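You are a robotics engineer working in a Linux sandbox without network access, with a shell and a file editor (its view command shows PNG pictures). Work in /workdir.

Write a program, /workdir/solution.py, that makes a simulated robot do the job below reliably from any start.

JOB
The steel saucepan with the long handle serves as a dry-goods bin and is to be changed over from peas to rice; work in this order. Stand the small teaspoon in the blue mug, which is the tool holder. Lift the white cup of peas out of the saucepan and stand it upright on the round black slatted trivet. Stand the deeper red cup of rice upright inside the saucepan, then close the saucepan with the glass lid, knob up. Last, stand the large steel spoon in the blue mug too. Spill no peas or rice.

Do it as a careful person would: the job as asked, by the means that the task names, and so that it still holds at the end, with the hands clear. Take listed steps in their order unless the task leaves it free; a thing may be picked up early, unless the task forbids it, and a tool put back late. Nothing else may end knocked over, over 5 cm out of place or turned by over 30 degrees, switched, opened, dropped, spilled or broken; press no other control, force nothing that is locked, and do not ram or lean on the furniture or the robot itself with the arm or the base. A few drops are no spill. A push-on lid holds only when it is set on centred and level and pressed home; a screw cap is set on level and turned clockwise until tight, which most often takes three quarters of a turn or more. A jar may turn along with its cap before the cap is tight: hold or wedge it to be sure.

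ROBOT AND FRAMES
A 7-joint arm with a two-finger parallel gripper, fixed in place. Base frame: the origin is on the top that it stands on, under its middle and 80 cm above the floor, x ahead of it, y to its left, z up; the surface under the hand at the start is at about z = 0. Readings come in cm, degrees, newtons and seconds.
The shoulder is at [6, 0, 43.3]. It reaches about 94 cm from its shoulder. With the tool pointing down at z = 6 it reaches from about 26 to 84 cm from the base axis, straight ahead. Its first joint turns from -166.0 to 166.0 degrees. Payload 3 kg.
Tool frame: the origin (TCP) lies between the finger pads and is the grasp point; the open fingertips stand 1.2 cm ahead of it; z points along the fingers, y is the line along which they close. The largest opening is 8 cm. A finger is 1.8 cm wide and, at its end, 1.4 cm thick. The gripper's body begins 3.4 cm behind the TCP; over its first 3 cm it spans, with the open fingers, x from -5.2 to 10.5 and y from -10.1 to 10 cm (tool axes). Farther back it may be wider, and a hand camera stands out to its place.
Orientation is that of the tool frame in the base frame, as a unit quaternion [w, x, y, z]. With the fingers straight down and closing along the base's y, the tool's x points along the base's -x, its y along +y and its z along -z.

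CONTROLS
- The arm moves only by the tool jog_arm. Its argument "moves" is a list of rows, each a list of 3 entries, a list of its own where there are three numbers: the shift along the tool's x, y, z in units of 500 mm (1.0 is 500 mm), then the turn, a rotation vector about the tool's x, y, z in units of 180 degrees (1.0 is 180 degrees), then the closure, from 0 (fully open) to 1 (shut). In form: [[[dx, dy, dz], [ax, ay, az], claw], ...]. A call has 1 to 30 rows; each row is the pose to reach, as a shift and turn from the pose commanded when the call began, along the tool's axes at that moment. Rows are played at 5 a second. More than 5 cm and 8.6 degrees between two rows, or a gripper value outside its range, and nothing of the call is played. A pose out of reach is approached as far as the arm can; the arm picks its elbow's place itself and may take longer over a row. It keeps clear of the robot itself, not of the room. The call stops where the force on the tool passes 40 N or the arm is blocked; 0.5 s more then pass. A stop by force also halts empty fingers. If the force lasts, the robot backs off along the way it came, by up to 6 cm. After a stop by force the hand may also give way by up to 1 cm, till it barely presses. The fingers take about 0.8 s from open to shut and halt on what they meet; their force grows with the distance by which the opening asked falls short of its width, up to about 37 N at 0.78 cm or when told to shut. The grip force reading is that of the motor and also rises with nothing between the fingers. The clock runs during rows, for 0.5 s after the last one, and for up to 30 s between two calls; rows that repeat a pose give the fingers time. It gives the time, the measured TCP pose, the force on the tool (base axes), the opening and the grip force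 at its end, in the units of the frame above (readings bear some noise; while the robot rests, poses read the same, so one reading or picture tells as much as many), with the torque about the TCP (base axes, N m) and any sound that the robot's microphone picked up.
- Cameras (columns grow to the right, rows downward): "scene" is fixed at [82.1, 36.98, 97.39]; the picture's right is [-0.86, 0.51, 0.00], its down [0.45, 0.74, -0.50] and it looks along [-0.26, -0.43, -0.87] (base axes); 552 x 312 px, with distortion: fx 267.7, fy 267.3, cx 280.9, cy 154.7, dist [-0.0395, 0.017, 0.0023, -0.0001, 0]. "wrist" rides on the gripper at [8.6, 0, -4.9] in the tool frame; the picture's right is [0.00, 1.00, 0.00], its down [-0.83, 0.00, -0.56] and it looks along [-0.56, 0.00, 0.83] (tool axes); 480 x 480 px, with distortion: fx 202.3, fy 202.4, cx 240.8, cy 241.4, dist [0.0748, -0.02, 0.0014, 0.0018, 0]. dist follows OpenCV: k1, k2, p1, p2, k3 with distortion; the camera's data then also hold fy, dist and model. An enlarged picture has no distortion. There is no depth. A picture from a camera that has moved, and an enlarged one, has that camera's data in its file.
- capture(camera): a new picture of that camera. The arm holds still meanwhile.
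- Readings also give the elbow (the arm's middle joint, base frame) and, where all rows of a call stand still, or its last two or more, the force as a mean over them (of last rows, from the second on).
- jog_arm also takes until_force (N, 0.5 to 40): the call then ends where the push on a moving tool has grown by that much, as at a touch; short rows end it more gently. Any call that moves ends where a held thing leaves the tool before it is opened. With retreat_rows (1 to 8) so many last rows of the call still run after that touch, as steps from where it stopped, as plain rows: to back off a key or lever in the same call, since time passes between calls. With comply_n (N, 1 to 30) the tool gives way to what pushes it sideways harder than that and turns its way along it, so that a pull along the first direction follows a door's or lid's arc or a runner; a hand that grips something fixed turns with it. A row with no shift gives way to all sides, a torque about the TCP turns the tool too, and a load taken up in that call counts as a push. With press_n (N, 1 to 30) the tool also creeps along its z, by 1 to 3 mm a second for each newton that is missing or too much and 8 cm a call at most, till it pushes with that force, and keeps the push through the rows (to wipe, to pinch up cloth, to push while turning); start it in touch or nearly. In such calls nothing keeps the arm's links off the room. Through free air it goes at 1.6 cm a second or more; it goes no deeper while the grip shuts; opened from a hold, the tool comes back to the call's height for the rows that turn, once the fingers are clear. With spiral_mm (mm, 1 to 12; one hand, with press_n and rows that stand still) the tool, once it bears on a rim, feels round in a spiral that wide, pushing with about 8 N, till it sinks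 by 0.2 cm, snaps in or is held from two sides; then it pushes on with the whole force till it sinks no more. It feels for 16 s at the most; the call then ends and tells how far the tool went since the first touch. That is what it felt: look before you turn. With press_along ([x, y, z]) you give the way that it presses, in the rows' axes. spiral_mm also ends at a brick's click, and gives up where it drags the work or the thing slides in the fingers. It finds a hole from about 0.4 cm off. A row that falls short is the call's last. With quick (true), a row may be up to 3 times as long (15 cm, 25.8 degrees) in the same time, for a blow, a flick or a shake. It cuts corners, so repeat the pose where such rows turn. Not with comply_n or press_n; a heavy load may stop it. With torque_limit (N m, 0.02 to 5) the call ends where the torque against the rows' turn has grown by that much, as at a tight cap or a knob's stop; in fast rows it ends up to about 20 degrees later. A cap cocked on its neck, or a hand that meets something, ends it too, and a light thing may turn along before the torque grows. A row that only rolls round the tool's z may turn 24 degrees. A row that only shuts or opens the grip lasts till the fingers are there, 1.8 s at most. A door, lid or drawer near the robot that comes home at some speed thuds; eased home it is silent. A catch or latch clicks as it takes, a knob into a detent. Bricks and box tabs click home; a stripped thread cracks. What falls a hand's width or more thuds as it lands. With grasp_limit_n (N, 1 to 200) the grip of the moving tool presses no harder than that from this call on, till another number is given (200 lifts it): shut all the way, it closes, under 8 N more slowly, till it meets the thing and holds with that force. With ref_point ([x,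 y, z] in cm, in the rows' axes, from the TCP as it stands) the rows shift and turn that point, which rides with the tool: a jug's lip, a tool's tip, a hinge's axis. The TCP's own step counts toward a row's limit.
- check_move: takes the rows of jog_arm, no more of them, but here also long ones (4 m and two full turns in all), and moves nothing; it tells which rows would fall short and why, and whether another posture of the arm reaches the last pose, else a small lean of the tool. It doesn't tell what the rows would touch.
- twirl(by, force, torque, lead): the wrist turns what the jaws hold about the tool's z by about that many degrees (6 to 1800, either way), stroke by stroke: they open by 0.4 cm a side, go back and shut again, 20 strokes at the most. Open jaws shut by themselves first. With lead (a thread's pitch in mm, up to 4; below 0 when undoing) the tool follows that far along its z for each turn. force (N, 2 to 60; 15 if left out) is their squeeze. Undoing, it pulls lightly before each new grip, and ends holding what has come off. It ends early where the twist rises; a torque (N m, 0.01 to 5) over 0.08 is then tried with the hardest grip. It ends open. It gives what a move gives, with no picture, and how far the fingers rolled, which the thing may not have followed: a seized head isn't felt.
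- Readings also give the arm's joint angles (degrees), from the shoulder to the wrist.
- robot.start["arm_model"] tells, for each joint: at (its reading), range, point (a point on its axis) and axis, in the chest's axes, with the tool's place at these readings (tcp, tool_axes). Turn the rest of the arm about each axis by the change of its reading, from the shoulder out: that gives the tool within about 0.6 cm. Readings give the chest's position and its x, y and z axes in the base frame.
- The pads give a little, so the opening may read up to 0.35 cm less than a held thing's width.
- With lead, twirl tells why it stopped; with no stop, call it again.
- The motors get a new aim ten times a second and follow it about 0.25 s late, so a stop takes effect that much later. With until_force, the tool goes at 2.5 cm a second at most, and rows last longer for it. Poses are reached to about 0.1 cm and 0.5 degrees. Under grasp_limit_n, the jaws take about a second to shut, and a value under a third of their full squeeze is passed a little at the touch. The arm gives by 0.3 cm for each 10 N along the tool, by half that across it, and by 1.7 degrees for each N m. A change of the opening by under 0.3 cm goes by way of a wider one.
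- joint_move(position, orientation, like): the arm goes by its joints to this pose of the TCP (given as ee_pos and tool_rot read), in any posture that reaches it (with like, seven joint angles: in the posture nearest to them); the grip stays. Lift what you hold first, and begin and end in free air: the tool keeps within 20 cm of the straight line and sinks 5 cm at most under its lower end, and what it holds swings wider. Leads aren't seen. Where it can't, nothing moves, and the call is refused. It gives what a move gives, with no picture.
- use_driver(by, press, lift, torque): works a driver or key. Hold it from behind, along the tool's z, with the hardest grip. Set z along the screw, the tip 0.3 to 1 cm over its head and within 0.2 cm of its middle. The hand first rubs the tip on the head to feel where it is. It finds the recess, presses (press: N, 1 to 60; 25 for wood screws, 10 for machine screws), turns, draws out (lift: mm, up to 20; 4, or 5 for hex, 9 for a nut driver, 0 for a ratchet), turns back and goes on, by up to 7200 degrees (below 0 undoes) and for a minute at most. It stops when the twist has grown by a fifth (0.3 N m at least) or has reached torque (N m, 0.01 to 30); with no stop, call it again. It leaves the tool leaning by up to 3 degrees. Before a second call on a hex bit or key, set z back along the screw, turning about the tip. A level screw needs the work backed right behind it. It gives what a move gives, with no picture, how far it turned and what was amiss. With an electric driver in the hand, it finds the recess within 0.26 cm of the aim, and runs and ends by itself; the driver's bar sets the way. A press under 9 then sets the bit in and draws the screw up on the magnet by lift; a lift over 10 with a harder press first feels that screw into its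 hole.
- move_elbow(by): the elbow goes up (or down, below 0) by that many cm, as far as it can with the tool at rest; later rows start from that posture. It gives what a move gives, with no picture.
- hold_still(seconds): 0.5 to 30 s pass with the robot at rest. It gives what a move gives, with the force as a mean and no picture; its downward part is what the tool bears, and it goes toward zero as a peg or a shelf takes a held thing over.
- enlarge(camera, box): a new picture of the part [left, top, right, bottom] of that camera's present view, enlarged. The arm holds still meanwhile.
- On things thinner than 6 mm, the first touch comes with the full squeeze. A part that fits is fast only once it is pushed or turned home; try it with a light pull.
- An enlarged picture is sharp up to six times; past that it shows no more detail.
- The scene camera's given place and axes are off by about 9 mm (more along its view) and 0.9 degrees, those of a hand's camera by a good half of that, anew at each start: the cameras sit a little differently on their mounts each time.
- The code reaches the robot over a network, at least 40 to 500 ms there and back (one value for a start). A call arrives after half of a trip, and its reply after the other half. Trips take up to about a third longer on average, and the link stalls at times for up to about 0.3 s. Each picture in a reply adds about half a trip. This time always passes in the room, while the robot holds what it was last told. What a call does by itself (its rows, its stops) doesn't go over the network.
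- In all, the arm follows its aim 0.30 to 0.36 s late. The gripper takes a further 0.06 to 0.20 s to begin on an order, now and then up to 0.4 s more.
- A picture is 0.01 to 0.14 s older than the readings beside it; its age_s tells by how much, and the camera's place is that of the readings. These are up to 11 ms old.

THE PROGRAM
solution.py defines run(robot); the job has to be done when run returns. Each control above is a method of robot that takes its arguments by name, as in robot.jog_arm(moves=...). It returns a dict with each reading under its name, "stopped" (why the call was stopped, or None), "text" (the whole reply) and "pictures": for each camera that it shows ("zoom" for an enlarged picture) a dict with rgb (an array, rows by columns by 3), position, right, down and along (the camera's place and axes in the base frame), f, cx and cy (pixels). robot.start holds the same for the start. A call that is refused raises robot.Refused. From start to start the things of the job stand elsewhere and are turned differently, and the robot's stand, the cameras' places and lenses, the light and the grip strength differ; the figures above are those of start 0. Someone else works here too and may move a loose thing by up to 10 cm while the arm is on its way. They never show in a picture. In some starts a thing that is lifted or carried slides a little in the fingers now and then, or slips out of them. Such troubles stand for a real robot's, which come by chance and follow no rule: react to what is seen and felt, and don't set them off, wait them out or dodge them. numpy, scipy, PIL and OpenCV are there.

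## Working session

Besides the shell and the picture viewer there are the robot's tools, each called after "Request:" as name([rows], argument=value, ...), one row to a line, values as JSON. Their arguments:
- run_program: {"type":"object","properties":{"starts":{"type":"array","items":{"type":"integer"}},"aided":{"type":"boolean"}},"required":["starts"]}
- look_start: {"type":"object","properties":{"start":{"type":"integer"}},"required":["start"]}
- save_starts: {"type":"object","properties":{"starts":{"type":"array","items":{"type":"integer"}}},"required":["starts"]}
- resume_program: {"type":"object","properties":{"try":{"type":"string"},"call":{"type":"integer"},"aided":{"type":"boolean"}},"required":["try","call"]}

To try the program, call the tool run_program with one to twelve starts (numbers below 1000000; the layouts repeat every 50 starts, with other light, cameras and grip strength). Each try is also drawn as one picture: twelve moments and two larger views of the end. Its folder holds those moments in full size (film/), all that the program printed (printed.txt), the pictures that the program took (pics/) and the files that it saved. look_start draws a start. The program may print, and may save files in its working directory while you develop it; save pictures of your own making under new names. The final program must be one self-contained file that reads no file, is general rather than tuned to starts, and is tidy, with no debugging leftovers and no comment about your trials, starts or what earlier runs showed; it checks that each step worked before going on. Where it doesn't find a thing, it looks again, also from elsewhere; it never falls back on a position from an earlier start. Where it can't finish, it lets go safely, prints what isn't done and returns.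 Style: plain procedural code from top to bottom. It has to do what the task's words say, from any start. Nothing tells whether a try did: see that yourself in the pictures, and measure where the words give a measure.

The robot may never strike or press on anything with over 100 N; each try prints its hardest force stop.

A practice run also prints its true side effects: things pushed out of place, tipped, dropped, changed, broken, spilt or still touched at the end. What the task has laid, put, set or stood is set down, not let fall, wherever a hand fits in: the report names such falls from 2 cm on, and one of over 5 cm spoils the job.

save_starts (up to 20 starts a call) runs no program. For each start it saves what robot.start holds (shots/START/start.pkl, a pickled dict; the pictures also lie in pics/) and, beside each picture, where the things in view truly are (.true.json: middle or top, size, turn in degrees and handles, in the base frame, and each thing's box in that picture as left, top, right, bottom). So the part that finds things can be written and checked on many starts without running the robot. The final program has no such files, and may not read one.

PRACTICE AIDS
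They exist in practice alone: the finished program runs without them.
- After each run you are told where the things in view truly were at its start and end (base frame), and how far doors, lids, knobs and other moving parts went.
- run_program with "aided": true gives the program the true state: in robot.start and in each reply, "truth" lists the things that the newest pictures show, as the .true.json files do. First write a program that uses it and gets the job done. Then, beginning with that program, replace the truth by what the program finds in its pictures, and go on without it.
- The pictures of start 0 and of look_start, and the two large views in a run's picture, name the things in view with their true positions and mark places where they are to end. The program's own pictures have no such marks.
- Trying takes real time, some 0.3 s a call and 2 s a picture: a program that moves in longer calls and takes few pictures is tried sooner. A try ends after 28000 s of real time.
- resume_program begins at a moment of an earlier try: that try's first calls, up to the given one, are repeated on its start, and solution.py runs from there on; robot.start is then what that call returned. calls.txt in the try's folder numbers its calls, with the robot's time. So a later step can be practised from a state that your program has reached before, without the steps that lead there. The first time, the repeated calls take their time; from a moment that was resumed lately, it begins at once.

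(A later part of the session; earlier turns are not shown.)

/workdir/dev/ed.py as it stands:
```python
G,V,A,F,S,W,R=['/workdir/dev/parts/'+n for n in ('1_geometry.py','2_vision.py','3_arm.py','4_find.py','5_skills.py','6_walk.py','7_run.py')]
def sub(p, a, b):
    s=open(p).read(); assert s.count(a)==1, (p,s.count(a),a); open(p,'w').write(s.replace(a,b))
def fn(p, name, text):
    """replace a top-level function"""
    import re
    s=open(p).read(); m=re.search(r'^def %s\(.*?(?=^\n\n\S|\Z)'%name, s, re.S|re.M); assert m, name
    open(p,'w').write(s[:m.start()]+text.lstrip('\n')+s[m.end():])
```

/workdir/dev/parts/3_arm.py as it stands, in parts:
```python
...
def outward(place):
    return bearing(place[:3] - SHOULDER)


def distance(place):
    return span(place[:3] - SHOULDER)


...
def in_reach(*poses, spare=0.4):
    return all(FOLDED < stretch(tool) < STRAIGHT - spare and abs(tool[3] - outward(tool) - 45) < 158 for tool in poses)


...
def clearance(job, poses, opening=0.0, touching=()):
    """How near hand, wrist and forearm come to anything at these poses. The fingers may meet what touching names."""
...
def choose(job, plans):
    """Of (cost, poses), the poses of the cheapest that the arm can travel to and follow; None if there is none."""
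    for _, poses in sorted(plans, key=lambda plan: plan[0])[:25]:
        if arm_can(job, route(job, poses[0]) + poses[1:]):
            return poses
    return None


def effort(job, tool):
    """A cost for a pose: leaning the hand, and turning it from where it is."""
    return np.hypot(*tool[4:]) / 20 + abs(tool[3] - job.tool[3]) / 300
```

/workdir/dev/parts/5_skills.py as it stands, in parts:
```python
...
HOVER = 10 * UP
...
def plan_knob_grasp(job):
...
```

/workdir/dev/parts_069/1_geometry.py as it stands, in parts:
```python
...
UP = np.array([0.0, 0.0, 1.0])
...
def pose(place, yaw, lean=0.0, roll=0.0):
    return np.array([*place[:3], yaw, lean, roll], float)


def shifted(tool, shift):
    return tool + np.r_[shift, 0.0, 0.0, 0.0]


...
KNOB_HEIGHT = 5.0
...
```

Request:
run_program(starts=[3,24,30,11,17,26], aided=true)

```text
start 3: the program ran to its end; ended at 350 s after 194 calls; force stops 0; side effects: none; picture: runs/070_start3/film.png
truly, at the start (base frame, cm): teaspoon middle [74.0, 3.0, 0.7], turned 180.0 degrees; mug middle [80.0, -22.8, 4.8], turned -90.0 degrees; cup of peas middle [62.0, -19.0, 4.3], turned 180.0 degrees; trivet middle [25.9, 2.2, 0.9], turned -112.0 degrees; cup of rice middle [44.2, -11.2, 4.3], turned 85.0 degrees; saucepan middle [62.0, -27.3, 4.9], turned -90.0 degrees; saucepan lid middle [96.3, 1.9, 2.9], turned -113.0 degrees; spoon middle [61.3, 2.1, 0.9], turned -75.0 degrees
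truly, at the end (base frame, cm): teaspoon middle [77.2, -20.3, 7.5], turned -18.0 degrees; mug middle [80.0, -22.8, 4.8], turned -90.0 degrees; cup of peas middle [26.8, 2.1, 5.6], turned 105.0 degrees; trivet middle [25.9, 2.2, 0.9], turned -112.0 degrees; cup of rice middle [62.1, -19.1, 4.8], turned 87.0 degrees; saucepan middle [62.0, -27.3, 4.9], turned -90.0 degrees; saucepan lid middle [62.1, -19.0, 12.0], turned -127.0 degrees; spoon middle [77.7, -20.6, 9.5], turned -15.0 degrees; garlic bulb middle [93.0, -21.0, 4.4], turned -160.0 degrees; mortar middle [80.0, -38.0, 4.3], turned 180.0 degrees; carrot middle [103.0, -31.0, 3.4], turned -172.0 degrees; wooden board middle [103.0, -25.0, 0.9], turned -178.0 degrees; peeled quail egg middle [93.8, -43.3, 1.7], turned 0.0 degrees; steel bowl middle [70.0, -52.0, 4.3], turned 180.0 degrees; peeled quail egg middle [93.8, -46.8, 1.7], turned -17.0 degrees; peeled quail egg middle [98.2, -43.3, 1.7], turned -162.0 degrees
truly, parts that move: left pot cupboard door turns from 0 (shut) to 108 (open) degrees: 0 at the start, 0 to 0 on the way, 0 at the end; right pot cupboard door turns from 0 (shut) to 108 (open) degrees: 0 at the start, 0 to 0 on the way, 0 at the end; left burner knob turns from 0 (shut) to 160 (open) degrees: 0 at the start, 0 to 0 on the way, 0 at the end; top counter unit drawer slides from 0 (shut) to 475 (open) mm: 0 at the start, 0 to 0 on the way, 0 at the end

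start 24: the program ran to its end; ended at 406 s after 196 calls; force stops 0; side effects: none; picture: runs/070_start24/film.png
truly, at the start (base frame, cm): teaspoon middle [55.7, 7.4, 0.7], turned 176.0 degrees; mug middle [63.6, -22.0, 4.8], turned 97.0 degrees; cup of peas middle [47.0, -19.0, 4.3], turned 180.0 degrees; trivet middle [24.1, 5.0, 0.9], turned 83.0 degrees; cup of rice middle [30.1, -31.4, 4.3], turned -54.0 degrees; saucepan middle [47.0, -27.3, 4.9], turned -90.0 degrees; saucepan lid middle [89.2, 3.8, 2.9], turned -50.0 degrees; spoon middle [50.8, -2.5, 0.9], turned 24.0 degrees
truly, at the end (base frame, cm): teaspoon middle [65.7, -24.7, 7.1], turned 159.0 degrees; mug middle [63.6, -22.0, 4.8], turned 97.0 degrees; cup of peas middle [26.1, 5.2, 5.6], turned 105.0 degrees; trivet middle [24.1, 5.0, 0.9], turned 83.0 degrees; cup of rice middle [47.0, -18.9, 4.8], turned -38.0 degrees; saucepan middle [47.0, -27.3, 4.9], turned -90.0 degrees; saucepan lid middle [46.8, -19.1, 12.0], turned -65.0 degrees; spoon middle [65.8, -25.5, 8.3], turned 144.0 degrees; mortar middle [65.0, -38.0, 4.3], turned 180.0 degrees; garlic bulb middle [78.0, -21.0, 4.4], turned -160.0 degrees; carrot middle [88.0, -31.0, 3.4], turned -172.0 degrees; wooden board middle [88.0, -25.0, 0.9], turned -178.0 degrees; peeled quail egg middle [78.8, -43.3, 1.7], turned 0.0 degrees; steel bowl middle [55.0, -52.0, 4.3], turned 180.0 degrees; peeled quail egg middle [78.8, -46.7, 1.7], turned -17.0 degrees; peeled quail egg middle [83.2, -43.3, 1.7], turned -162.0 degrees
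truly, parts that move: right pot cupboard door turns from 0 (shut) to 108 (open) degrees: 0 at the start, 0 to 0 on the way, 0 at the end; left pot cupboard door turns from 0 (shut) to 108 (open) degrees: 0 at the start, 0 to 0 on the way, 0 at the end; left burner knob turns from 0 (shut) to 160 (open) degrees: 0 at the start, 0 to 0 on the way, 0 at the end

start 30: the program ran to its end; ended at 521 s after 247 calls; force stops 0; side effects: none; picture: runs/070_start30/film.png
truly, at the start (base frame, cm): teaspoon middle [75.0, 4.3, 0.7], turned -30.0 degrees; mug middle [62.9, -22.8, 4.8], turned -180.0 degrees; cup of peas middle [47.0, -19.0, 4.3], turned 180.0 degrees; trivet middle [25.4, 4.5, 0.9], turned -180.0 degrees; cup of rice middle [29.7, -18.1, 4.3], turned -137.0 degrees; saucepan middle [47.0, -27.3, 4.9], turned -90.0 degrees; saucepan lid middle [92.7, 0.6, 2.9], turned -91.0 degrees; spoon middle [53.3, -4.4, 0.9], turned -15.0 degrees
truly, at the end (base frame, cm): teaspoon middle [62.1, -21.9, 7.4], turned -21.0 degrees; mug middle [62.9, -22.8, 4.8], turned -180.0 degrees; cup of peas middle [26.2, 4.6, 5.6], turned 104.0 degrees; trivet middle [25.4, 4.5, 0.9], turned -180.0 degrees; cup of rice middle [46.9, -18.9, 4.8], turned -110.0 degrees; saucepan middle [47.0, -27.3, 4.9], turned -90.0 degrees; saucepan lid middle [47.0, -18.8, 12.0], turned -125.0 degrees; spoon middle [62.7, -20.7, 9.2], turned -36.0 degrees; garlic bulb middle [78.0, -21.0, 4.4], turned -160.0 degrees; mortar middle [65.0, -38.0, 4.3], turned 180.0 degrees; carrot middle [88.0, -31.0, 3.4], turned -172.0 degrees; wooden board middle [88.0, -25.0, 0.9], turned -178.0 degrees; peeled quail egg middle [78.8, -43.3, 1.7], turned 0.0 degrees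; steel bowl middle [55.0, -52.0, 4.3], turned 180.0 degrees; peeled quail egg middle [78.8, -46.7, 1.7], turned -17.0 degrees; peeled quail egg middle [83.2, -43.3, 1.7], turned -162.0 degrees
truly, parts that move: left pot cupboard door turns from 0 (shut) to 108 (open) degrees: 0 at the start, 0 to 0 on the way, 0 at the end; left burner knob turns from 0 (shut) to 160 (open) degrees: 0 at the start, 0 to 0 on the way, 0 at the end; right pot cupboard door turns from 0 (shut) to 108 (open) degrees: 0 at the start, 0 to 0 on the way, 0 at the end
Trouble: the fingers have lost the large spoon.

start 11: the program ran to its end; ended at 378 s after 194 calls; force stops 0; side effects: none; picture: runs/070_start11/film.png
truly, at the start (base frame, cm): teaspoon middle [65.8, -1.1, 0.7], turned -92.0 degrees; mug middle [65.0, -22.8, 4.8], turned -90.0 degrees; cup of peas middle [47.0, -19.0, 4.3], turned 180.0 degrees; trivet middle [30.0, 3.0, 0.9], turned 180.0 degrees; cup of rice middle [31.0, -13.0, 4.3], turned 180.0 degrees; saucepan middle [47.0, -27.3, 4.9], turned -90.0 degrees; saucepan lid middle [87.5, 4.6, 2.9], turned 129.0 degrees; spoon middle [49.7, 0.0, 0.9], turned -180.0 degrees
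truly, at the end (base frame, cm): teaspoon middle [62.7, -20.3, 7.1], turned -21.0 degrees; mug middle [65.0, -22.8, 4.8], turned -90.0 degrees; cup of peas middle [30.1, 3.0, 5.6], turned 105.0 degrees; trivet middle [30.0, 3.0, 0.9], turned 180.0 degrees; cup of rice middle [46.9, -18.8, 4.8], turned -138.0 degrees; saucepan middle [47.0, -27.3, 4.9], turned -90.0 degrees; saucepan lid middle [46.9, -19.0, 12.0], turned 112.0 degrees; spoon middle [62.5, -20.1, 9.4], turned -19.0 degrees; garlic bulb middle [78.0, -21.0, 4.4], turned -160.0 degrees; mortar middle [65.0, -38.0, 4.3], turned 180.0 degrees; carrot middle [88.0, -31.0, 3.4], turned -172.0 degrees; wooden board middle [88.0, -25.0, 0.9], turned -178.0 degrees; peeled quail egg middle [78.8, -43.3, 1.7], turned 0.0 degrees; steel bowl middle [55.0, -52.0, 4.3], turned 180.0 degrees; peeled quail egg middle [78.8, -46.7, 1.7], turned -17.0 degrees; peeled quail egg middle [83.2, -43.3, 1.7], turned -162.0 degrees
truly, parts that move: left pot cupboard door turns from 0 (shut) to 108 (open) degrees: 0 at the start, 0 to 0 on the way, 0 at the end; left burner knob turns from 0 (shut) to 160 (open) degrees: 0 at the start, 0 to 0 on the way, 0 at the end; right pot cupboard door turns from 0 (shut) to 108 (open) degrees: 0 at the start, 0 to 0 on the way, 0 at the end

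start 17: the program ran to its end; ended at 453 s after 228 calls; force stops 0; side effects: none; picture: runs/070_start17/film.png
truly, at the start (base frame, cm): teaspoon middle [56.6, 11.9, 0.7], turned 9.0 degrees; mug middle [63.4, -18.3, 4.8], turned -93.0 degrees; cup of peas middle [47.0, -19.0, 4.3], turned 180.0 degrees; trivet middle [25.7, 5.3, 0.9], turned 109.0 degrees; cup of rice middle [30.5, -24.8, 4.3], turned 115.0 degrees; saucepan middle [47.0, -27.3, 4.9], turned -90.0 degrees; saucepan lid middle [85.2, 1.5, 2.9], turned -12.0 degrees; spoon middle [49.7, -0.1, 0.9], turned 180.0 degrees
truly, at the end (base frame, cm): teaspoon middle [61.5, -14.7, 7.4], turned -47.0 degrees; mug middle [63.4, -18.3, 4.8], turned -93.0 degrees; cup of peas middle [26.3, 5.3, 5.6], turned 59.0 degrees; trivet middle [25.7, 5.3, 0.9], turned 109.0 degrees; cup of rice middle [46.9, -19.2, 4.8], turned 11.0 degrees; saucepan middle [47.0, -27.3, 4.9], turned -90.0 degrees; saucepan lid middle [47.0, -19.1, 12.0], turned -12.0 degrees; spoon middle [61.0, -15.2, 9.1], turned -31.0 degrees; garlic bulb middle [78.0, -21.0, 4.4], turned -160.0 degrees; mortar middle [65.0, -38.0, 4.3], turned 180.0 degrees; carrot middle [88.0, -31.0, 3.4], turned -172.0 degrees; wooden board middle [88.0, -25.0, 0.9], turned -178.0 degrees; peeled quail egg middle [78.8, -43.3, 1.7], turned 0.0 degrees
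truly, parts that move: right pot cupboard door turns from 0 (shut) to 108 (open) degrees: 0 at the start, 0 to 0 on the way, 0 at the end; left burner knob turns from 0 (shut) to 160 (open) degrees: 0 at the start, 0 to 0 on the way, 0 at the end; left pot cupboard door turns from 0 (shut) to 108 (open) degrees: 0 at the start, 0 to 0 on the way, 0 at the end

start 26: the program ran to its end; ended at 378 s after 230 calls; force stops 0; side effects: none; picture: runs/070_start26/film.png
truly, at the start (base frame, cm): teaspoon middle [50.7, 8.1, 0.7], turned 10.0 degrees; mug middle [71.3, -22.6, 4.8], turned 91.0 degrees; cup of peas middle [57.0, -19.0, 4.3], turned 180.0 degrees; trivet middle [25.9, 3.4, 0.9], turned -23.0 degrees; cup of rice middle [39.3, -23.2, 4.3], turned -23.0 degrees; saucepan middle [57.0, -27.3, 4.9], turned -90.0 degrees; saucepan lid middle [91.7, -1.3, 2.9], turned 6.0 degrees; spoon middle [72.2, 2.4, 0.9], turned 74.0 degrees; aluminium pot middle [15.0, -41.5, 18.4], turned -180.0 degrees; left burner knob middle [15.0, -18.9, 5.1], turned to 0.0 degrees (shut 0.0, open 160.0); quail egg middle [12.9, -46.3, 20.3], turned -171.0 degrees; burner cap middle [15.0, -41.5, 10.8], turned 180.0 degrees; pan support middle [13.7, -41.5, 11.0], turned 180.0 degrees; skimmer middle [6.3, -38.5, 24.2], turned 149.0 degrees; pestle middle [45.0, -55.0, 1.9], turned -180.0 degrees
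truly, at the end (base frame, cm): teaspoon middle [68.6, -23.6, 7.4], turned -21.0 degrees; mug middle [71.3, -22.6, 4.8], turned 91.0 degrees; cup of peas middle [26.6, 3.3, 5.6], turned 105.0 degrees; trivet middle [25.9, 3.4, 0.9], turned -23.0 degrees; cup of rice middle [57.1, -18.9, 4.8], turned -7.0 degrees; saucepan middle [57.0, -27.3, 4.9], turned -90.0 degrees; saucepan lid middle [57.0, -19.0, 12.0], turned -39.0 degrees; spoon middle [69.2, -23.5, 9.5], turned -21.0 degrees; mortar middle [75.0, -38.0, 4.3], turned 180.0 degrees; garlic bulb middle [88.0, -21.0, 4.4], turned -160.0 degrees; steel bowl middle [65.0, -52.0, 4.3], turned 180.0 degrees; carrot middle [98.0, -31.0, 3.4], turned -172.0 degrees; peeled quail egg middle [88.8, -43.3, 1.7], turned 0.0 degrees; wooden board middle [98.0, -25.0, 0.9], turned -178.0 degrees; peeled quail egg middle [88.8, -46.7, 1.7], turned -17.0 degrees; peeled quail egg middle [93.2, -43.3, 1.7], turned -162.0 degrees
truly, parts that move: left burner knob turns from 0 (shut) to 160 (open) degrees: 0 at the start, 0 to 0 on the way, 0 at the end
Trouble: the hand finds no way to the saucepan.
```

```bash
cd /workdir; cat > dev/folds.py <<'EOF'
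import glob,json,sys
for f in sorted(glob.glob('/workdir/runs/%s*/joints.txt'%sys.argv[1])):
    R=[json.loads(l) for l in open(f)]
    r=max(R,key=lambda r:r[4][3]); r3=max(R,key=lambda r:abs(r[4][2]))
    print(f.split('/')[-2],r[0],r[1],r[2],r[4][:4],'| q3',r3[0],r3[1],r3[2],r3[4][:4])
EOF
python3 dev/folds.py 070; grep -c OOR runs/070*/log.txt; grep -n "plan_set_down None" runs/070_start26/log.txt; awk '/rice cup/{f=1} f' runs/070_start26/log.txt | cut -c1-210 | awk 'NR<16 || (NR>34 && NR<62)'
```

```text
070_start11 83 withdraw<set_down [34.65, 4.13, 19.69] [25.0, -8.0, -18.8, 170.6] | q3 160 travel<line_up [57.16, 0.34, 11.21] [-154.9, -33.5, 159.8, 130.7]
070_start17 88 withdraw<set_down [30.52, 6.36, 11.89] [26.1, 12.3, -2.6, 171.8] | q3 64 travel<line_up [45.63, -15.35, 23.36] [72.1, 68.7, -89.1, 148.2]
070_start24 82 withdraw<set_down [30.3, 6.23, 11.85] [8.1, 11.9, 1.1, 173.1] | q3 140 straighten_arm [46.68, -19.12, 40.05] [-150.8, 40.1, 122.3, 151.8]
070_start26 91 withdraw<set_down [30.79, 4.3, 11.56] [6.5, 12.8, -2.0, 172.4] | q3 183 lower<set_down [56.96, -19.03, 15.56] [-163.6, -34.9, 144.6, 122.9]
070_start3 76 withdraw<set_down [30.92, 3.37, 11.67] [12.5, 12.3, -3.5, 173.3] | q3 141 travel<look_around_for [61.88, -19.04, 44.08] [-45.9, -2.2, 26.9, 126.1]
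070_start30 90 withdraw<set_down [30.58, 5.77, 12.7] [19.8, 9.2, -4.1, 173.6] | q3 19 travel<line_up [71.61, 6.09, 29.28] [61.4, 61.6, -75.8, 96.4]
runs/070_start11/log.txt:0
runs/070_start17/log.txt:0
runs/070_start24/log.txt:0
runs/070_start26/log.txt:0
runs/070_start3/log.txt:0
runs/070_start30/log.txt:0
181:   * plan_set_down None 4.4s
199:   * plan_set_down None 4.2s
   * search ('rice cup', [39.31, -23.23, 0.0, 0.0], 0.79) 0.0s
   * plan_cup_pinch [[36.3, -20.3, 10.5, -135.0, 0.0, 6.5], [36.3, -20.3, 7.5, -135.0, 0.0, 6.5]] 0.5s
102 travel<line_up  [36.37, -20.26, 17.56] F [-0.1, 0.4, 1.0] w 8.0     
103 take<move_cup {'grasp_limit_n': 200} [36.45, -20.24, 17.49] F [-0.4, 0.3, -1.0] w 2.17     
104 lower<take {'until_force': 5} [36.42, -20.21, 7.56] F [0.5, -0.3, -0.5] w 2.17     
105 capture
   * search ('rice cup', [39.31, -23.33, 0.0, 0.0], 0.62) 0.0s
106 grip<take {'grasp_limit_n': 200} [36.44, -20.24, 7.61] F [0.0, -0.1, 2.5] w 0.48     
107 take<move_cup  [36.45, -20.15, 9.58] F [0.1, 0.2, -2.7] w 0.48      cupofrice([39.3,-23.1,6.2],-22.0,1)
   * plan_set_down [[53.4, -16.8, 8.0, -120.0, 0.0, 6.5]] 0.9s
109 travel<line_up  [49.06, -17.67, 19.04] F [-0.2, -0.5, -0.9] w 0.48      cupofrice([52.4,-20.0,15.7],-11.0,1)
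110 travel<line_up  [53.38, -16.58, 18.89] F [0.4, -0.3, -1.3] w 0.48      cupofrice([56.9,-18.6,15.6],-7.0,1)
111 move_elbow
112 capture
   * search ('saucepan', [57.04, -19.06, 0.0, 0.0], 0.82) 0.0s
   * plan_knob_grasp [[91.7, -1.4, 5.0, 179.1, -42.0, 0.0]] 0.2s
130 travel<line_up  [91.67, -1.37, 14.9] F [0.1, 0.5, 0.5] w 8.01     
131 take<close_saucepan {'grasp_limit_n': 200} [91.7, -1.28, 15.01] F [0.1, 0.0, 0.4] w 6.98     
132 lower<take {'until_force': 5} [91.72, -1.42, 5.01] F [-1.2, 0.0, 0.0] w 6.98     
133 capture
   * search ('lid', [91.67, -1.36, 0.0, 0.0], 0.56) 0.1s
134 grip<take {'grasp_limit_n': 200} [91.73, -1.42, 5.03] F [0.0, -0.1, 0.4] w 4.02     
135 take<close_saucepan  [91.69, -1.32, 6.96] F [-0.2, -0.1, -2.0] w 4.02      saucepanlid([91.7,-1.3,4.8],6.0,0)
   * plan_set_down [[57.1, -19.1, 14.1, 179.1, -42.0, 0.0]] 0.5s
137 travel<line_up  [57.18, -18.96, 19.18] F [0.6, -0.5, -3.0] w 4.02      saucepanlid([57.2,-19.0,17.0],6.0,0)
138 move_elbow
139 capture
   * search ('saucepan', [56.96, -19.03, 0.0, 0.0], 0.68) 0.0s
140 check ['plan_set_down'] would fall short: row 4 (row 4: joint 6, 7 at its end (1 is at the shoulder); short by 2.4 cm and 1.0 degrees; another posture of the arm reaches the last pose)
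141 check ['plan_set_down'] would fall short: row 2, 3, 4 (row 2: joint 6 at its end (1 is at the shoulder); short by 0.1 cm and 3.0 degrees; another posture of the arm reaches the last pose)
142 check ['plan_set_down'] would fall short: row 2, 3 (row 2: joint 6 at its end (1 is at the shoulder); short by 0.2 cm and 11.0 degrees; another posture of the arm reaches the last pose)
143 check ['plan_set_down'] would fall short: row 2, 3, 4, 5 (row 2: joint 6 at its end (1 is at the shoulder); short by 0.1 cm and 3.0 degrees; another posture of the arm reaches the last pose)
144 check ['plan_set_down'] would fall short: row 2, 3 (row 2: joint 6 at its end (1 is at the shoulder); short by 0.2 cm and 6.0 degrees; another posture of the arm reaches the last pose)
145 check ['plan_set_down'] would fall short: row 2, 3 (row 2: joint 6 at its end (1 is at the shoulder); short by 0.2 cm and 13.0 degrees; another posture of the arm reaches the last pose)
146 check ['plan_set_down'] would fall short: row 2, 3 (row 2: joint 6 at its end (1 is at the shoulder); short by 0.1 cm and 11.0 degrees; another posture of the arm reaches the last pose)
147 check ['plan_set_down'] would fall short: row 2 (row 2: joint 6 at its end (1 is at the shoulder); short by 0.2 cm and 14.0 degrees; another posture of the arm reaches the last pose)
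148 check ['plan_set_down'] would fall short: row 2, 3 (row 2: joint 6 at its end (1 is at the shoulder); short by 0.2 cm and 14.0 degrees; another posture of the arm reaches the last pose)
149 check ['plan_set_down'] would fall short: row 2 (row 2: joint 6 at its end (1 is at the shoulder); short by 0.2 cm and 13.0 degrees; another posture of the arm reaches the last pose)
150 check ['plan_set_down'] would fall short: row 2 (row 2: joint 6 at its end (1 is at the shoulder); short by 0.2 cm and 14.0 degrees; another posture of the arm reaches the last pose)
151 check ['plan_set_down'] would fall short: row 2 (row 2: joint 6 at its end (1 is at the shoulder); short by 0.2 cm and 13.0 degrees; another posture of the arm reaches the last pose)
152 check ['plan_set_down'] would fall short: row 2 (row 2: joint 6 at its end (1 is at the shoulder); short by 0.2 cm and 14.0 degrees; another posture of the arm reaches the last pose)
153 check ['plan_set_down'] would fall short: row 2 (row 2: joint 6 at its end (1 is at the shoulder); short by 0.2 cm and 14.0 degrees; another posture of the arm reaches the last pose)
```

```bash
cd /workdir; cat > dev/js.py <<'EOF'
import json,sys
for l in open('/workdir/runs/%s/joints.txt'%sys.argv[1]):
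    r=json.loads(l)
    if int(sys.argv[2])<=r[0]<=int(sys.argv[3]): print(r[0],r[1][:24],[round(x) for x in r[2]],[round(x) for x in r[4]],[round(x) for x in r[5]])
EOF
python3 dev/js.py 070_start26 84 200; echo; python3 dev/js.py 070_start11 82 104
```

```text
86 travel<line_up [33, 5, 14] [1, 8, 6, 171, -12, 10, -86] [18, 1, 74]
87 lower<set_down [31, 4, 10] [11, 18, -6, 171, -19, -1, -80] [23, 2, 71]
89 touch<set_down [31, 4, 9] [12, 22, -6, 170, -19, -3, -80] [25, 3, 70]
90 release<set_down [31, 4, 9] [12, 22, -7, 170, -19, -4, -80] [25, 3, 70]
91 withdraw<set_down [31, 4, 12] [6, 13, -2, 172, -20, 3, -81] [21, 2, 72]
92 withdraw<set_down [35, 5, 20] [-4, -7, 15, 170, 3, 25, -97] [10, 2, 76]
94 straighten_arm [47, 7, 40] [-3, -16, 12, 139, 3, 65, -97] [5, 2, 76]
95 straighten_arm<<module> [50, 0, 42] [0, -18, 0, 140, 0, 58, -45] [4, 0, 76]
97 travel<line_up [41, -14, 42] [-28, -33, 5, 153, 6, 56, 51] [-3, 5, 74]
98 travel<line_up [36, -20, 17] [-45, 7, 6, 164, -25, 3, 120] [15, -8, 74]
99 travel<line_up [36, -20, 17] [-45, 7, 6, 164, -25, 3, 120] [15, -8, 74]
102 travel<line_up [36, -20, 18] [-46, 6, 6, 164, -24, 3, 119] [15, -8, 74]
103 take<move_cup [36, -20, 17] [-39, 6, 0, 164, -22, 3, 119] [15, -7, 74]
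104 lower<take [36, -20, 8] [-30, 30, -2, 158, 2, -14, 102] [26, -12, 66]
106 grip<take [36, -20, 8] [-30, 30, -2, 158, 2, -15, 102] [26, -12, 66]
107 take<move_cup [36, -20, 10] [-30, 26, -2, 160, 2, -11, 101] [24, -11, 68]
109 travel<line_up [49, -18, 19] [-7, 14, -14, 148, 8, 13, 97] [21, -3, 72]
110 travel<line_up [53, -17, 19] [-6, 18, -12, 141, 8, 16, 96] [23, -3, 71]
111 travel<line_up [53, -17, 19] [-6, 18, -12, 141, 8, 16, 96] [23, -3, 71]
114 travel<line_up [53, -17, 19] [-6, 18, -12, 141, 8, 16, 95] [23, -4, 71]
115 lower<set_down [53, -17, 10] [-12, 33, -5, 136, 13, 5, 91] [29, -6, 65]
117 touch<set_down [54, -17, 8] [-12, 36, -4, 135, 14, 2, 91] [30, -6, 64]
118 release<set_down [54, -17, 8] [-13, 36, -4, 135, 14, 4, 90] [30, -6, 64]
119 withdraw<set_down [54, -17, 11] [-11, 31, -6, 137, 14, 7, 91] [29, -5, 66]
120 withdraw<set_down [53, -17, 19] [-5, 18, -13, 140, 10, 16, 94] [23, -3, 71]
124 travel<line_up [69, -11, 19] [-21, 43, 14, 90, -9, 66, -3] [32, -8, 61]
125 travel<line_up [85, -4, 19] [-9, 56, 14, 74, -60, 47, -84] [37, -3, 54]
126 travel<line_up [92, -1, 15] [-20, 76, 27, 58, -64, 13, -142] [38, -7, 44]
127 travel<line_up [92, -1, 15] [-12, 72, 12, 62, -40, 6, -153] [38, -4, 45]
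130 travel<line_up [92, -1, 15] [-11, 72, 11, 62, -40, 6, -152] [38, -4, 45]
131 take<close_saucepan [92, -1, 15] [-10, 72, 11, 62, -40, 6, -152] [38, -4, 45]
132 lower<take [92, -1, 5] [-10, 94, 16, 37, -36, 9, -162] [37, -3, 33]
134 grip<take [92, -1, 5] [-10, 94, 16, 37, -36, 9, -162] [37, -3, 33]
135 take<close_saucepan [92, -1, 7] [-10, 88, 14, 45, -38, 7, -158] [38, -4, 36]
137 travel<line_up [57, -19, 19] [-49, 33, 19, 143, -24, -33, -191] [23, -16, 66]
138 travel<line_up [57, -19, 19] [-49, 33, 19, 143, -24, -33, -191] [23, -16, 66]
174 travel<look_around_for [57, -19, 44] [-126, 31, 110, 133, -45, 45, -149] [4, -16, 72]
175 travel<look_around_for [57, -19, 44] [-158, 13, 138, 135, -16, 36, -169] [7, -6, 76]
178 travel<line_up [57, -19, 19] [-160, -31, 140, 124, -140, 6, -5] [28, 2, 67]
179 travel<line_up [57, -19, 19] [-163, -29, 143, 125, -137, 7, -10] [28, 1, 68]
182 travel<line_up [57, -19, 19] [-163, -29, 142, 125, -137, 7, -10] [27, 1, 68]
183 lower<set_down [57, -19, 16] [-164, -35, 145, 123, -143, 9, 0] [30, 2, 65]
185 touch<set_down [57, -19, 14] [-161, -39, 143, 121, -148, 8, 9] [31, 4, 64]
186 release<set_down [57, -19, 14] [-161, -39, 143, 121, -148, 8, 9] [31, 4, 64]
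187 withdraw<set_down [57, -19, 17] [-157, -36, 138, 122, -147, 6, 6] [30, 4, 66]
188 withdraw<set_down [57, -19, 25] [-143, -30, 120, 124, -143, -4, 0] [26, 6, 69]
190 straighten_arm [57, -19, 40] [-121, -33, 90, 117, -144, -26, -1] [22, 10, 70]
191 straighten_arm<<module> [50, 0, 42] [0, -18, 0, 140, 0, 58, -45] [4, 0, 76]
194 travel<line_up [71, -3, 11] [-2, 46, 0, 102, 0, 33, -77] [34, -1, 60]
195 travel<line_up [71, -3, 11] [-2, 45, 0, 102, 0, 33, -77] [34, -1, 60]
198 travel<line_up [71, -2, 11] [-2, 45, 0, 102, 0, 33, -76] [34, -1, 59]
199 take_spoon<stand_spoon [71, -3, 11] [-2, 45, 0, 102, 0, 33, -76] [34, -1, 60]
200 lower<take_spoon [71, -3, 2] [-2, 57, 0, 96, 0, 27, -76] [37, -1, 54]

82 withdraw<set_down [34, 4, 12] [20, 14, -7, 168, 11, 7, -104] [21, 4, 72]
83 withdraw<set_down [35, 4, 20] [25, -8, -19, 171, -9, 25, -90] [10, -1, 75]
85 straighten_arm [48, 6, 40] [26, -16, -17, 139, -6, 65, -92] [6, -3, 76]
86 straighten_arm<<module> [50, 0, 42] [0, -18, 0, 140, 0, 58, -45] [4, 0, 76]
88 travel<line_up [35, -11, 23] [4, -16, -28, 169, -24, 31, -121] [5, -4, 76]
89 travel<line_up [35, -11, 17] [7, 0, -29, 169, -20, 16, -123] [14, -3, 75]
90 travel<line_up [35, -11, 17] [7, 0, -29, 169, -20, 16, -123] [14, -3, 75]
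93 travel<line_up [35, -11, 17] [7, 0, -29, 169, -19, 16, -124] [13, -3, 75]
94 take<move_cup [34, -11, 18] [7, -1, -29, 169, -20, 17, -123] [13, -3, 75]
95 lower<take [34, -11, 7] [-7, 27, -11, 163, -6, -5, -131] [27, -4, 68]
97 grip<take [34, -11, 8] [-7, 27, -11, 163, -6, -5, -131] [27, -4, 68]
98 take<move_cup [35, -11, 9] [-6, 22, -13, 165, -6, -2, -131] [25, -4, 70]
100 travel<line_up [48, -15, 19] [8, 13, -24, 148, -4, 21, -178] [21, -1, 72]
101 travel<line_up [48, -15, 19] [7, 13, -24, 148, -4, 21, -178] [20, -2, 73]
102 travel<line_up [48, -15, 19] [7, 13, -24, 148, -4, 21, -178] [21, -2, 73]
```

```bash
cd /workdir; cat > dev/lids.py <<'EOF'
import glob,re,sys,json,os
for f in sorted(glob.glob('/workdir/runs/%s*/log.txt'%sys.argv[1])):
    L=open(f).read().split('\n')
    idx=[i for i,l in enumerate(L) if 'take<close_saucepan' in l]
    if not idx: continue
    part=L[idx[0]:]; end=[i for i,l in enumerate(part) if 'release<set_down' in l]
    part=part[:end[0]+1] if end else part
    plans=[l.split('plan_set_down')[1].split(']]')[0] for l in part if '* plan_set_down' in l]
    J=''
    jf=f.replace('log.txt','joints.txt')
    if os.path.exists(jf) and end:
        n=int(part[-1].split()[0]); J=[[round(x) for x in r[4]] for r in map(json.loads,open(jf)) if r[0]==n]
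    print(f.split('/')[-2],len(plans),sum('None' in p for p in plans),sum(' check ' in l for l in part),plans[-1][:48] if plans else '',J)
EOF
python3 dev/lids.py 05; python3 dev/lids.py 06;  python3 dev/lids.py 07
```

```text
050_start0 2 0 0  [[67.0, -19.0, 14.1, 183.4, -36.0, 0.0 
050_start20 2 0 0  [[56.7, -19.1, 14.1, 179.5, -30.0, 0.0 
050_start23 2 0 0  [[57.0, -19.1, 14.1, 178.3, -12.0, 0.0 
050_start4 3 0 0  [[66.8, -19.2, 14.1, 181.5, -12.0, 0.0 
050_start6 2 0 0  [[56.8, -19.0, 14.1, 180.6, -12.0, 0.0 
051_start12 2 0 0  [[60.7, 33.7, 14.1, 227.1, -12.0, 0.0 
051_start14 2 0 0  [[77.1, -19.6, 14.1, 180.3, -12.0, 0.0 
055_start10 2 0 0  [[51.7, -19.1, 14.1, 168.0, -12.0, 0.0 
055_start3 2 0 0  [[61.9, -19.2, 14.1, 181.2, -22.0, 0.0 
055_start7 2 0 0  [[61.7, -19.1, 14.1, 179.3, -12.0, 0.0 
055_start8 2 0 0  [[56.8, -19.0, 14.1, 179.8, -12.0, 0.0 
055_start9 2 0 0  [[56.9, -19.0, 14.1, 181.0, -22.0, 0.0 
056_start11 2 0 0  [[46.9, -19.0, 14.1, 168.2, -12.0, 0.0 
056_start13 2 0 0  [[56.9, -19.1, 14.1, 167.6, -12.0, 0.0 
056_start15 2 0 0  [[46.9, -19.0, 14.1, 122.2, -12.0, 0.0 
056_start16 2 0 0  [[61.8, -19.1, 14.1, 180.6, -22.0, 0.0 
056_start17 2 0 0  [[46.9, -19.0, 14.1, 106.1, -12.0, 0.0 
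056_start22 2 0 0  [[61.8, -19.1, 14.1, 177.9, -12.0, 0.0 
056_start24 2 0 0  [[46.8, -19.0, 14.1, 167.6, -22.0, 0.0 
056_start25 3 0 0  [[56.1, 28.0, 14.1, 210.9, -12.0, 0.0 
056_start26 4 1 18  [[56.9, -19.1, 14.1, 134.1, -42.0, 0.0 
058_start14 2 0 0  [[77.2, -19.4, 14.1, 151.3, -22.0, 0.0 [[-14, 50, -2, 94, -16, 14, -152]]
058_start18 2 0 0  [[66.9, -19.1, 14.1, 178.4, -12.0, 0.0 [[-34, 40, 14, 114, -17, 17, -186]]
058_start21 2 0 0  [[56.6, -19.1, 14.1, 182.3, -12.0, 0.0 [[-43, 31, 18, 133, -21, 8, -190]]
058_start25 2 0 0  [[54.0, 26.4, 14.1, 226.7, -12.0, 0.0 [[11, 31, 14, 133, -18, 7, -187]]
061_start32 2 0 0  [[56.8, -19.1, 14.0, 179.5, -30.0, 0.0 [[-40, 35, 10, 138, -29, -21, -183]]
063_start28 2 0 0  [[76.9, -18.9, 14.0, 138.5, -42.0, 0.0 [[5, 55, -29, 93, -71, 0, -72]]
064_start27 2 0 0  [[77.0, -19.0, 14.2, 183.5, -30.0, 0.0 [[-39, 54, 22, 98, -28, 4, -186]]
064_start37 2 0 0  [[77.0, -19.1, 14.1, 184.4, -30.0, 0.0 [[-38, 54, 21, 98, -24, 4, -189]]
066_start15 2 0 0  [[46.8, -19.1, 14.1, 122.2, -12.0, 0.0 [[-14, 22, -16, 148, -38, 0, -112]]
066_start29 2 0 0  [[56.7, -19.1, 14.1, 182.0, -12.0, 0.0 [[-42, 31, 16, 133, -20, 7, -190]]
066_start30 2 0 0  [[46.9, -19.0, 14.1, 150.4, -12.0, 0.0 [[-22, 21, -5, 151, -13, -4, -164]]
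066_start33 2 0 0  [[61.8, -19.1, 14.1, 180.7, -42.0, 0.0 [[-40, 43, 12, 131, -28, -32, -186]]
066_start34 2 0 0  [[62.0, -19.0, 14.1, 181.0, -12.0, 0.0 [[-36, 35, 14, 124, -16, 12, -190]]
066_start35 2 0 0  [[56.7, -19.2, 14.1, 180.1, -22.0, 0.0 [[-43, 33, 15, 137, -26, -9, -185]]
066_start36 2 0 0  [[66.9, -19.1, 14.1, 181.4, -42.0, 0.0 [[-42, 47, 17, 122, -24, -25, -190]]
066_start38 2 0 0  [[56.8, -19.0, 14.1, 168.3, -12.0, 0.0 [[-31, 29, 8, 134, -15, 5, -179]]
066_start39 2 0 0  [[61.8, -19.0, 14.0, 182.0, -36.0, 0.0 [[-34, 41, 4, 129, -40, -25, -172]]
066_start5 2 0 0  [[66.8, -19.1, 14.0, 180.5, -42.0, 0.0 [[-40, 47, 15, 122, -23, -27, -189]]
068_start21 2 0 0  [[56.8, -19.1, 14.1, 182.2, -12.0, 0.0 [[-42, 31, 17, 133, -21, 7, -190]]
068_start25 2 0 0  [[53.5, 26.7, 14.0, 198.1, -30.0, 0.0 [[50, 35, -19, 140, -4, -23, -157]]
068_start33 2 0 0  [[61.8, -19.1, 14.1, 181.0, -36.0, 0.0 [[-42, 41, 15, 131, -24, -24, -189]]
068_start36 2 0 0  [[66.9, -19.1, 14.1, 180.8, -36.0, 0.0 [[-40, 45, 17, 122, -20, -18, -191]]
068_start39 2 0 0  [[61.9, -19.0, 14.1, 182.0, -36.0, 0.0 [[-31, 41, 1, 127, -44, -26, -167]]
068_start9 2 0 0  [[56.7, -19.1, 14.1, 179.5, -12.0, 0.0 [[-39, 30, 14, 133, -17, 7, -190]]
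069_start12 3 0 0  [[60.9, 33.9, 14.2, 230.8, -22.0, 0.0 [[10, 42, 18, 117, -21, 3, -188]]
069_start15 4 0 0  [[47.0, -19.0, 14.1, 107.4, -12.0, 0.0 [[-18, 21, -10, 146, -45, 7, -91]]
069_start31 2 0 0  [[66.8, -19.2, 14.1, 182.8, -36.0, 0.0 [[-43, 45, 20, 122, -20, -18, -194]]
069_start38 2 0 0  [[56.8, -19.0, 14.1, 167.9, -12.0, 0.0 [[-26, 29, 4, 135, -2, 5, -188]]
069_start7 2 0 0  [[62.0, -18.9, 14.0, 150.9, -30.0, 0.0 [[-45, 38, 20, 117, -112, 12, -74]]
070_start11 2 0 0  [[46.7, -19.0, 14.1, 168.2, -12.0, 0.0 [[-36, 21, 7, 152, -11, -4, -186]]
070_start17 2 0 0  [[46.8, -18.9, 14.1, 121.1, -12.0, 0.0 [[-5, 22, -19, 150, -13, -1, -130]]
070_start24 2 0 0  [[46.8, -19.1, 14.1, 167.6, -22.0, 0.0 [[-34, 26, 2, 154, -18, -21, -182]]
070_start26 5 2 33  [[57.0, -19.0, 14.1, 134.1, -42.0, 0.0 [[-161, -39, 143, 121, -148, 8, 9]]
070_start3 2 0 0  [[62.2, -19.1, 14.1, 166.2, -12.0, 0.0 [[-34, 35, 12, 123, -24, 12, -168]]
070_start30 2 0 0  [[47.0, -19.0, 14.1, 150.3, -12.0, 0.0 [[-22, 21, -4, 151, -9, -4, -167]]
```

```bash
cd /workdir; python3 - <<'EOF'
import sys; sys.path.insert(0,'dev')
from ed import *
fn(S,'plan_knob_grasp','''def plan_knob_grasp(job):
    place = job.spots["lid"][:3] + KNOB_HEIGHT * UP
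    most = distance(job.spots["saucepan"]) - 21    # the lean that the wrist can keep up over the saucepan
    plans = []
    for yaw, lean in product(outward(place) + np.arange(-90, 181, 30), (0, 12, 22, 30, 36, 42)):
        tool = pose(place, yaw, -lean)
        if lean < most and in_reach(tool) and clearance(job, [tool], 7, ["lid"]) > 0.6:
            plans.append((effort(job, tool), [shifted(tool, HOVER), tool]))
    return choose(job, plans)
''')
EOF
cat dev/fuzz.py; cat dev/t_plans.py
```

```text
import sys,time; sys.path.insert(0,'/workdir/dev')
from offline import *
from t_strokes import walk, apply
exec(open('/workdir/dev/t_plans.py').read().split('for n in map')[0].split('from t_strokes import walk, apply')[1])
REL=[]
for n in range(40):
    j=make(n); r=unit(j.edge[3]-90); p=j.spots['saucepan'][:3]
    REL.append((p@r,{k:((s[:3]-p)@r,depth(j,s),wrap(s[3]-j.edge[3]+90)) for k,s in j.spots.items()}))
def balls(k,s): return np.c_[placed(BULK[k][:,:3],s)*[1,1,0],BULK[k][:,3]]
def synth(seed):
    g=np.random.default_rng(seed); job=make(1); px=REL[g.integers(40)][0]
    job.spots={'saucepan':np.array([px,-19.,0,0]),'pea cup':np.array([px,-19,.5,0])}; job.edge=np.array([px,13.85,0,90.])
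    mover=g.choice(['teaspoon','teaspoon','large spoon','lid','mug','trivet','rice cup','','',''])
    for k in ('mug','rice cup','trivet','lid','large spoon','teaspoon'):
        for tries in range(3000):
            x,d,y=REL[g.integers(40)][1][k]
            s=np.array([px+x,13.85-d,0,y])+g.normal(size=4)*([.7,1,0,8] if k in('mug','rice cup') else [2,1.5,0,15])
            if k==mover: s[:3]+=g.uniform(4,10)*unit(np.float64(g.uniform(0,360)))
            b=balls(k,s); dd=depth(job,b)
            if gap(b,obstacles(job))<.5 or (dd-b[:,3]).min()<-.5 or plate_gap(b)<-2 or distance(s)<19: continue
            if k=='lid' and (distance(s)>111 or depth(job,s)>15.5): continue
            if k in SPOON_SCALE and (distance(s)>(83 if k=='teaspoon' else 77) or dd.max()>25): continue
            if k=='mug' and (s[0]>px+19.5 or depth(job,s)>39): continue
            if k=='rice cup' and (s[0]<px-19.5 or depth(job,s)>48): continue
            job.spots[k]=s; break
        else: return synth(seed+10000)
    return job
def whole(job):
    o=[spoon(job,'teaspoon')]; job.spots.pop('teaspoon'); job.in_mug=['teaspoon']
    o.append(carry(job,'pea cup',plan_cup_pinch(job,'pea cup'),'trivet',1.8,.4)); o.append(carry(job,'rice cup',plan_cup_pinch(job,'rice cup'),'saucepan',.5,.4))
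    s='%.0f '%distance(job.spots['lid'])
    for k in range(6):
        if distance(job.spots['lid'])>90 and not plan_lid_drag(job): ok,c,t=walk(job); s+='w%d%s '%(c,'' if ok else '('+t[-45:]+')')
        if plan_knob_grasp(job): break
        p=plan_lid_drag(job)
        if not p and distance(job.spots['lid'])<93:
            q=plan_slide_aside(job,'lid')
            if q: apply(job,'large spoon',q); s+='A '; p=plan_lid_drag(job)
        if not p: s+='NODRAG'; break
        job.spots['lid']=job.spots['lid']+np.r_[(p[2]-p[1])[:2],0,0]; gp=gap(np.array([[*job.spots['lid'][:3],9]]),obstacles(job,['lid'])); s+='d(%.1f%s) '%(gp,'' if gp>0 else 'HIT')
    o.append(s+carry(job,'lid',plan_knob_grasp(job),'saucepan',9.1,3.8) if 'NO' not in s else s); after_lid(job)
    o.append(spoon(job,'large spoon')); return ' | '.join(o)
if __name__=='__main__':
  for n in map(int,sys.argv[1:]):
    t=time.time()
    try: r=whole(synth(n))
    except Trouble as e: r='NO: %s'%e
    print(n,r,round(time.time()-t),flush=True)
import sys,time; sys.path.insert(0,'/workdir/dev')
from offline import *
from t_strokes import walk, apply
def spoon(job,name):
    out=''
    for k in range(4):
        p=plan_pinch(job,name)
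        if p: break
        q=plan_slide_to_pinch(job,name)
        if not q and name=='teaspoon':
            q=plan_slide_aside(job,name)
            if q: apply(job,'large spoon',q); out+='A'; continue
        if not q: return out+'X'
        apply(job,name,q); out+='s'
    else: return out+'LOOP'
    job.held=name; job.side=1 if abs(wrap(p[1][3]-job.spots[name][3]))>90 else -1; job.load=np.c_[held_points(job, BULK[name][:, :3] * [1, 1, 0.5]), BULK[name][:, 3]]; job.reply={'grip_width':.8}
    out+='p%+d'%job.side+(' mug' if plan_into_mug(job) else ' NOMUG'+(' lay' if plan_lay_down(job) else ' NOLAY')); job.held=None
    return out
def carry(job,name,poses,support,h,w):
    if not poses: return 'X'
    job.held=name; job.grasp=(poses[-1],job.spots[name]); job.reply={'grip_width':w}
    p=plan_set_down(job,support,h,5); job.spots[name]=np.r_[standing_place(job,support)[:2],h,0]; job.held=None
    return 'ok' if p else 'NOSET'
for n in map(int,sys.argv[1:]):
    t=time.time(); job=make(n); o=[spoon(job,'teaspoon')]; job.spots.pop('teaspoon'); job.in_mug=['teaspoon']
    o.append(carry(job,'pea cup',plan_cup_pinch(job,'pea cup'),'trivet',1.8,.4)); o.append(carry(job,'rice cup',plan_cup_pinch(job,'rice cup'),'saucepan',.5,.4))
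    s=''
    for k in range(6):
        if distance(job.spots['lid'])>90 and not plan_lid_drag(job): ok,c,_=walk(job); s+='w%d '%c
        if plan_knob_grasp(job): break
        p=plan_lid_drag(job)
        if not p: s+='NODRAG'; break
        job.spots['lid']=job.spots['lid']+np.r_[(p[2]-p[1])[:2],0,0]; s+='d(%.1f) '%gap(np.array([[*job.spots['lid'][:3],9]]),obstacles(job,['lid']))
    o.append(s+carry(job,'lid',plan_knob_grasp(job),'saucepan',9.1,3.8) if 'NO' not in s else s); after_lid(job)
    o.append(spoon(job,'large spoon')); print(n,' | '.join(o),round(time.time()-t),flush=True)
```

```bash
cd /workdir; export OMP_NUM_THREADS=1 OPENBLAS_NUM_THREADS=1; (timeout 560 python3 dev/t_plans.py 0 1 9 11 15 17 20 24 26 39 3 6 8 10 13 16 21 23 29 30 34 35 38 7 36 25 32 > /tmp/p0.txt &) ; timeout 560 python3 dev/fuzz.py $(seq 200 270) > /tmp/f1.txt; cat /tmp/p0.txt; wc -l /tmp/f1.txt; grep -E "X|NO|LOOP|HIT" /tmp/f1.txt
```

```text
0 sp-1 mug | ok | ok | ok | p+1 mug 1
1 p-1 mug | ok | ok | ok | p-1 mug 0
9 p-1 mug | ok | ok | ok | sp+1 mug 1
11 p-1 mug | ok | ok | ok | sp-1 mug 1
15 sp-1 mug | ok | ok | ok | p-1 mug 1
17 p-1 mug | ok | ok | ok | sp-1 mug 1
20 p-1 mug | ok | ok | ok | p-1 mug 0
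24 p-1 mug | ok | ok | ok | sp-1 mug 1
26 p-1 mug | ok | ok | d(5.0) ok | p-1 mug 1
39 p-1 mug | ok | ok | ok | p-1 mug 0
3 p-1 mug | ok | ok | d(9.2) ok | p-1 mug 1
6 p-1 mug | ok | ok | d(4.0) ok | sp-1 mug 1
8 p+1 mug | ok | ok | d(8.8) ok | p-1 mug 1
10 sp+1 mug | ok | ok | d(9.9) ok | sp-1 mug 2
13 p-1 mug | ok | ok | d(12.7) ok | p-1 mug 1
16 p-1 mug | ok | ok | d(1.6) ok | sp-1 mug 1
21 p-1 mug | ok | ok | d(5.3) ok | p-1 mug 1
23 p-1 mug | ok | ok | d(10.3) ok | sp-1 mug 1
29 p+1 mug | ok | ok | d(8.3) ok | sp-1 mug 1
30 p-1 mug | ok | ok | d(16.3) ok | sp-1 mug 1
34 p-1 mug | ok | ok | d(9.1) ok | p+1 mug 1
35 p-1 mug | ok | ok | d(7.6) ok | sp-1 mug 1
38 p-1 mug | ok | ok | d(15.3) ok | p-1 mug 1
7 sp+1 mug | ok | ok | w7 ok | p-1 mug 20
36 sp-1 mug | ok | ok | w7 ok | p-1 mug 18
25 p-1 mug | ok | ok | w11 ok | p-1 mug 28
32 p-1 mug | ok | ok | w11 ok | p-1 mug 35
44 /tmp/f1.txt
208 p-1 mug | ok | ok | 90 d(-0.9HIT) d(-3.2HIT) ok | p-1 mug 1
236 p-1 mug | ok | ok | 87 NODRAG | sp-1 mug 3
243 p-1 mug | ok | ok | 96 w5(7 9] s+15[90.1 11] s-15[89.0 9] X [94.9  4.9]) d(0.6) ok | p-1 mug 49
```

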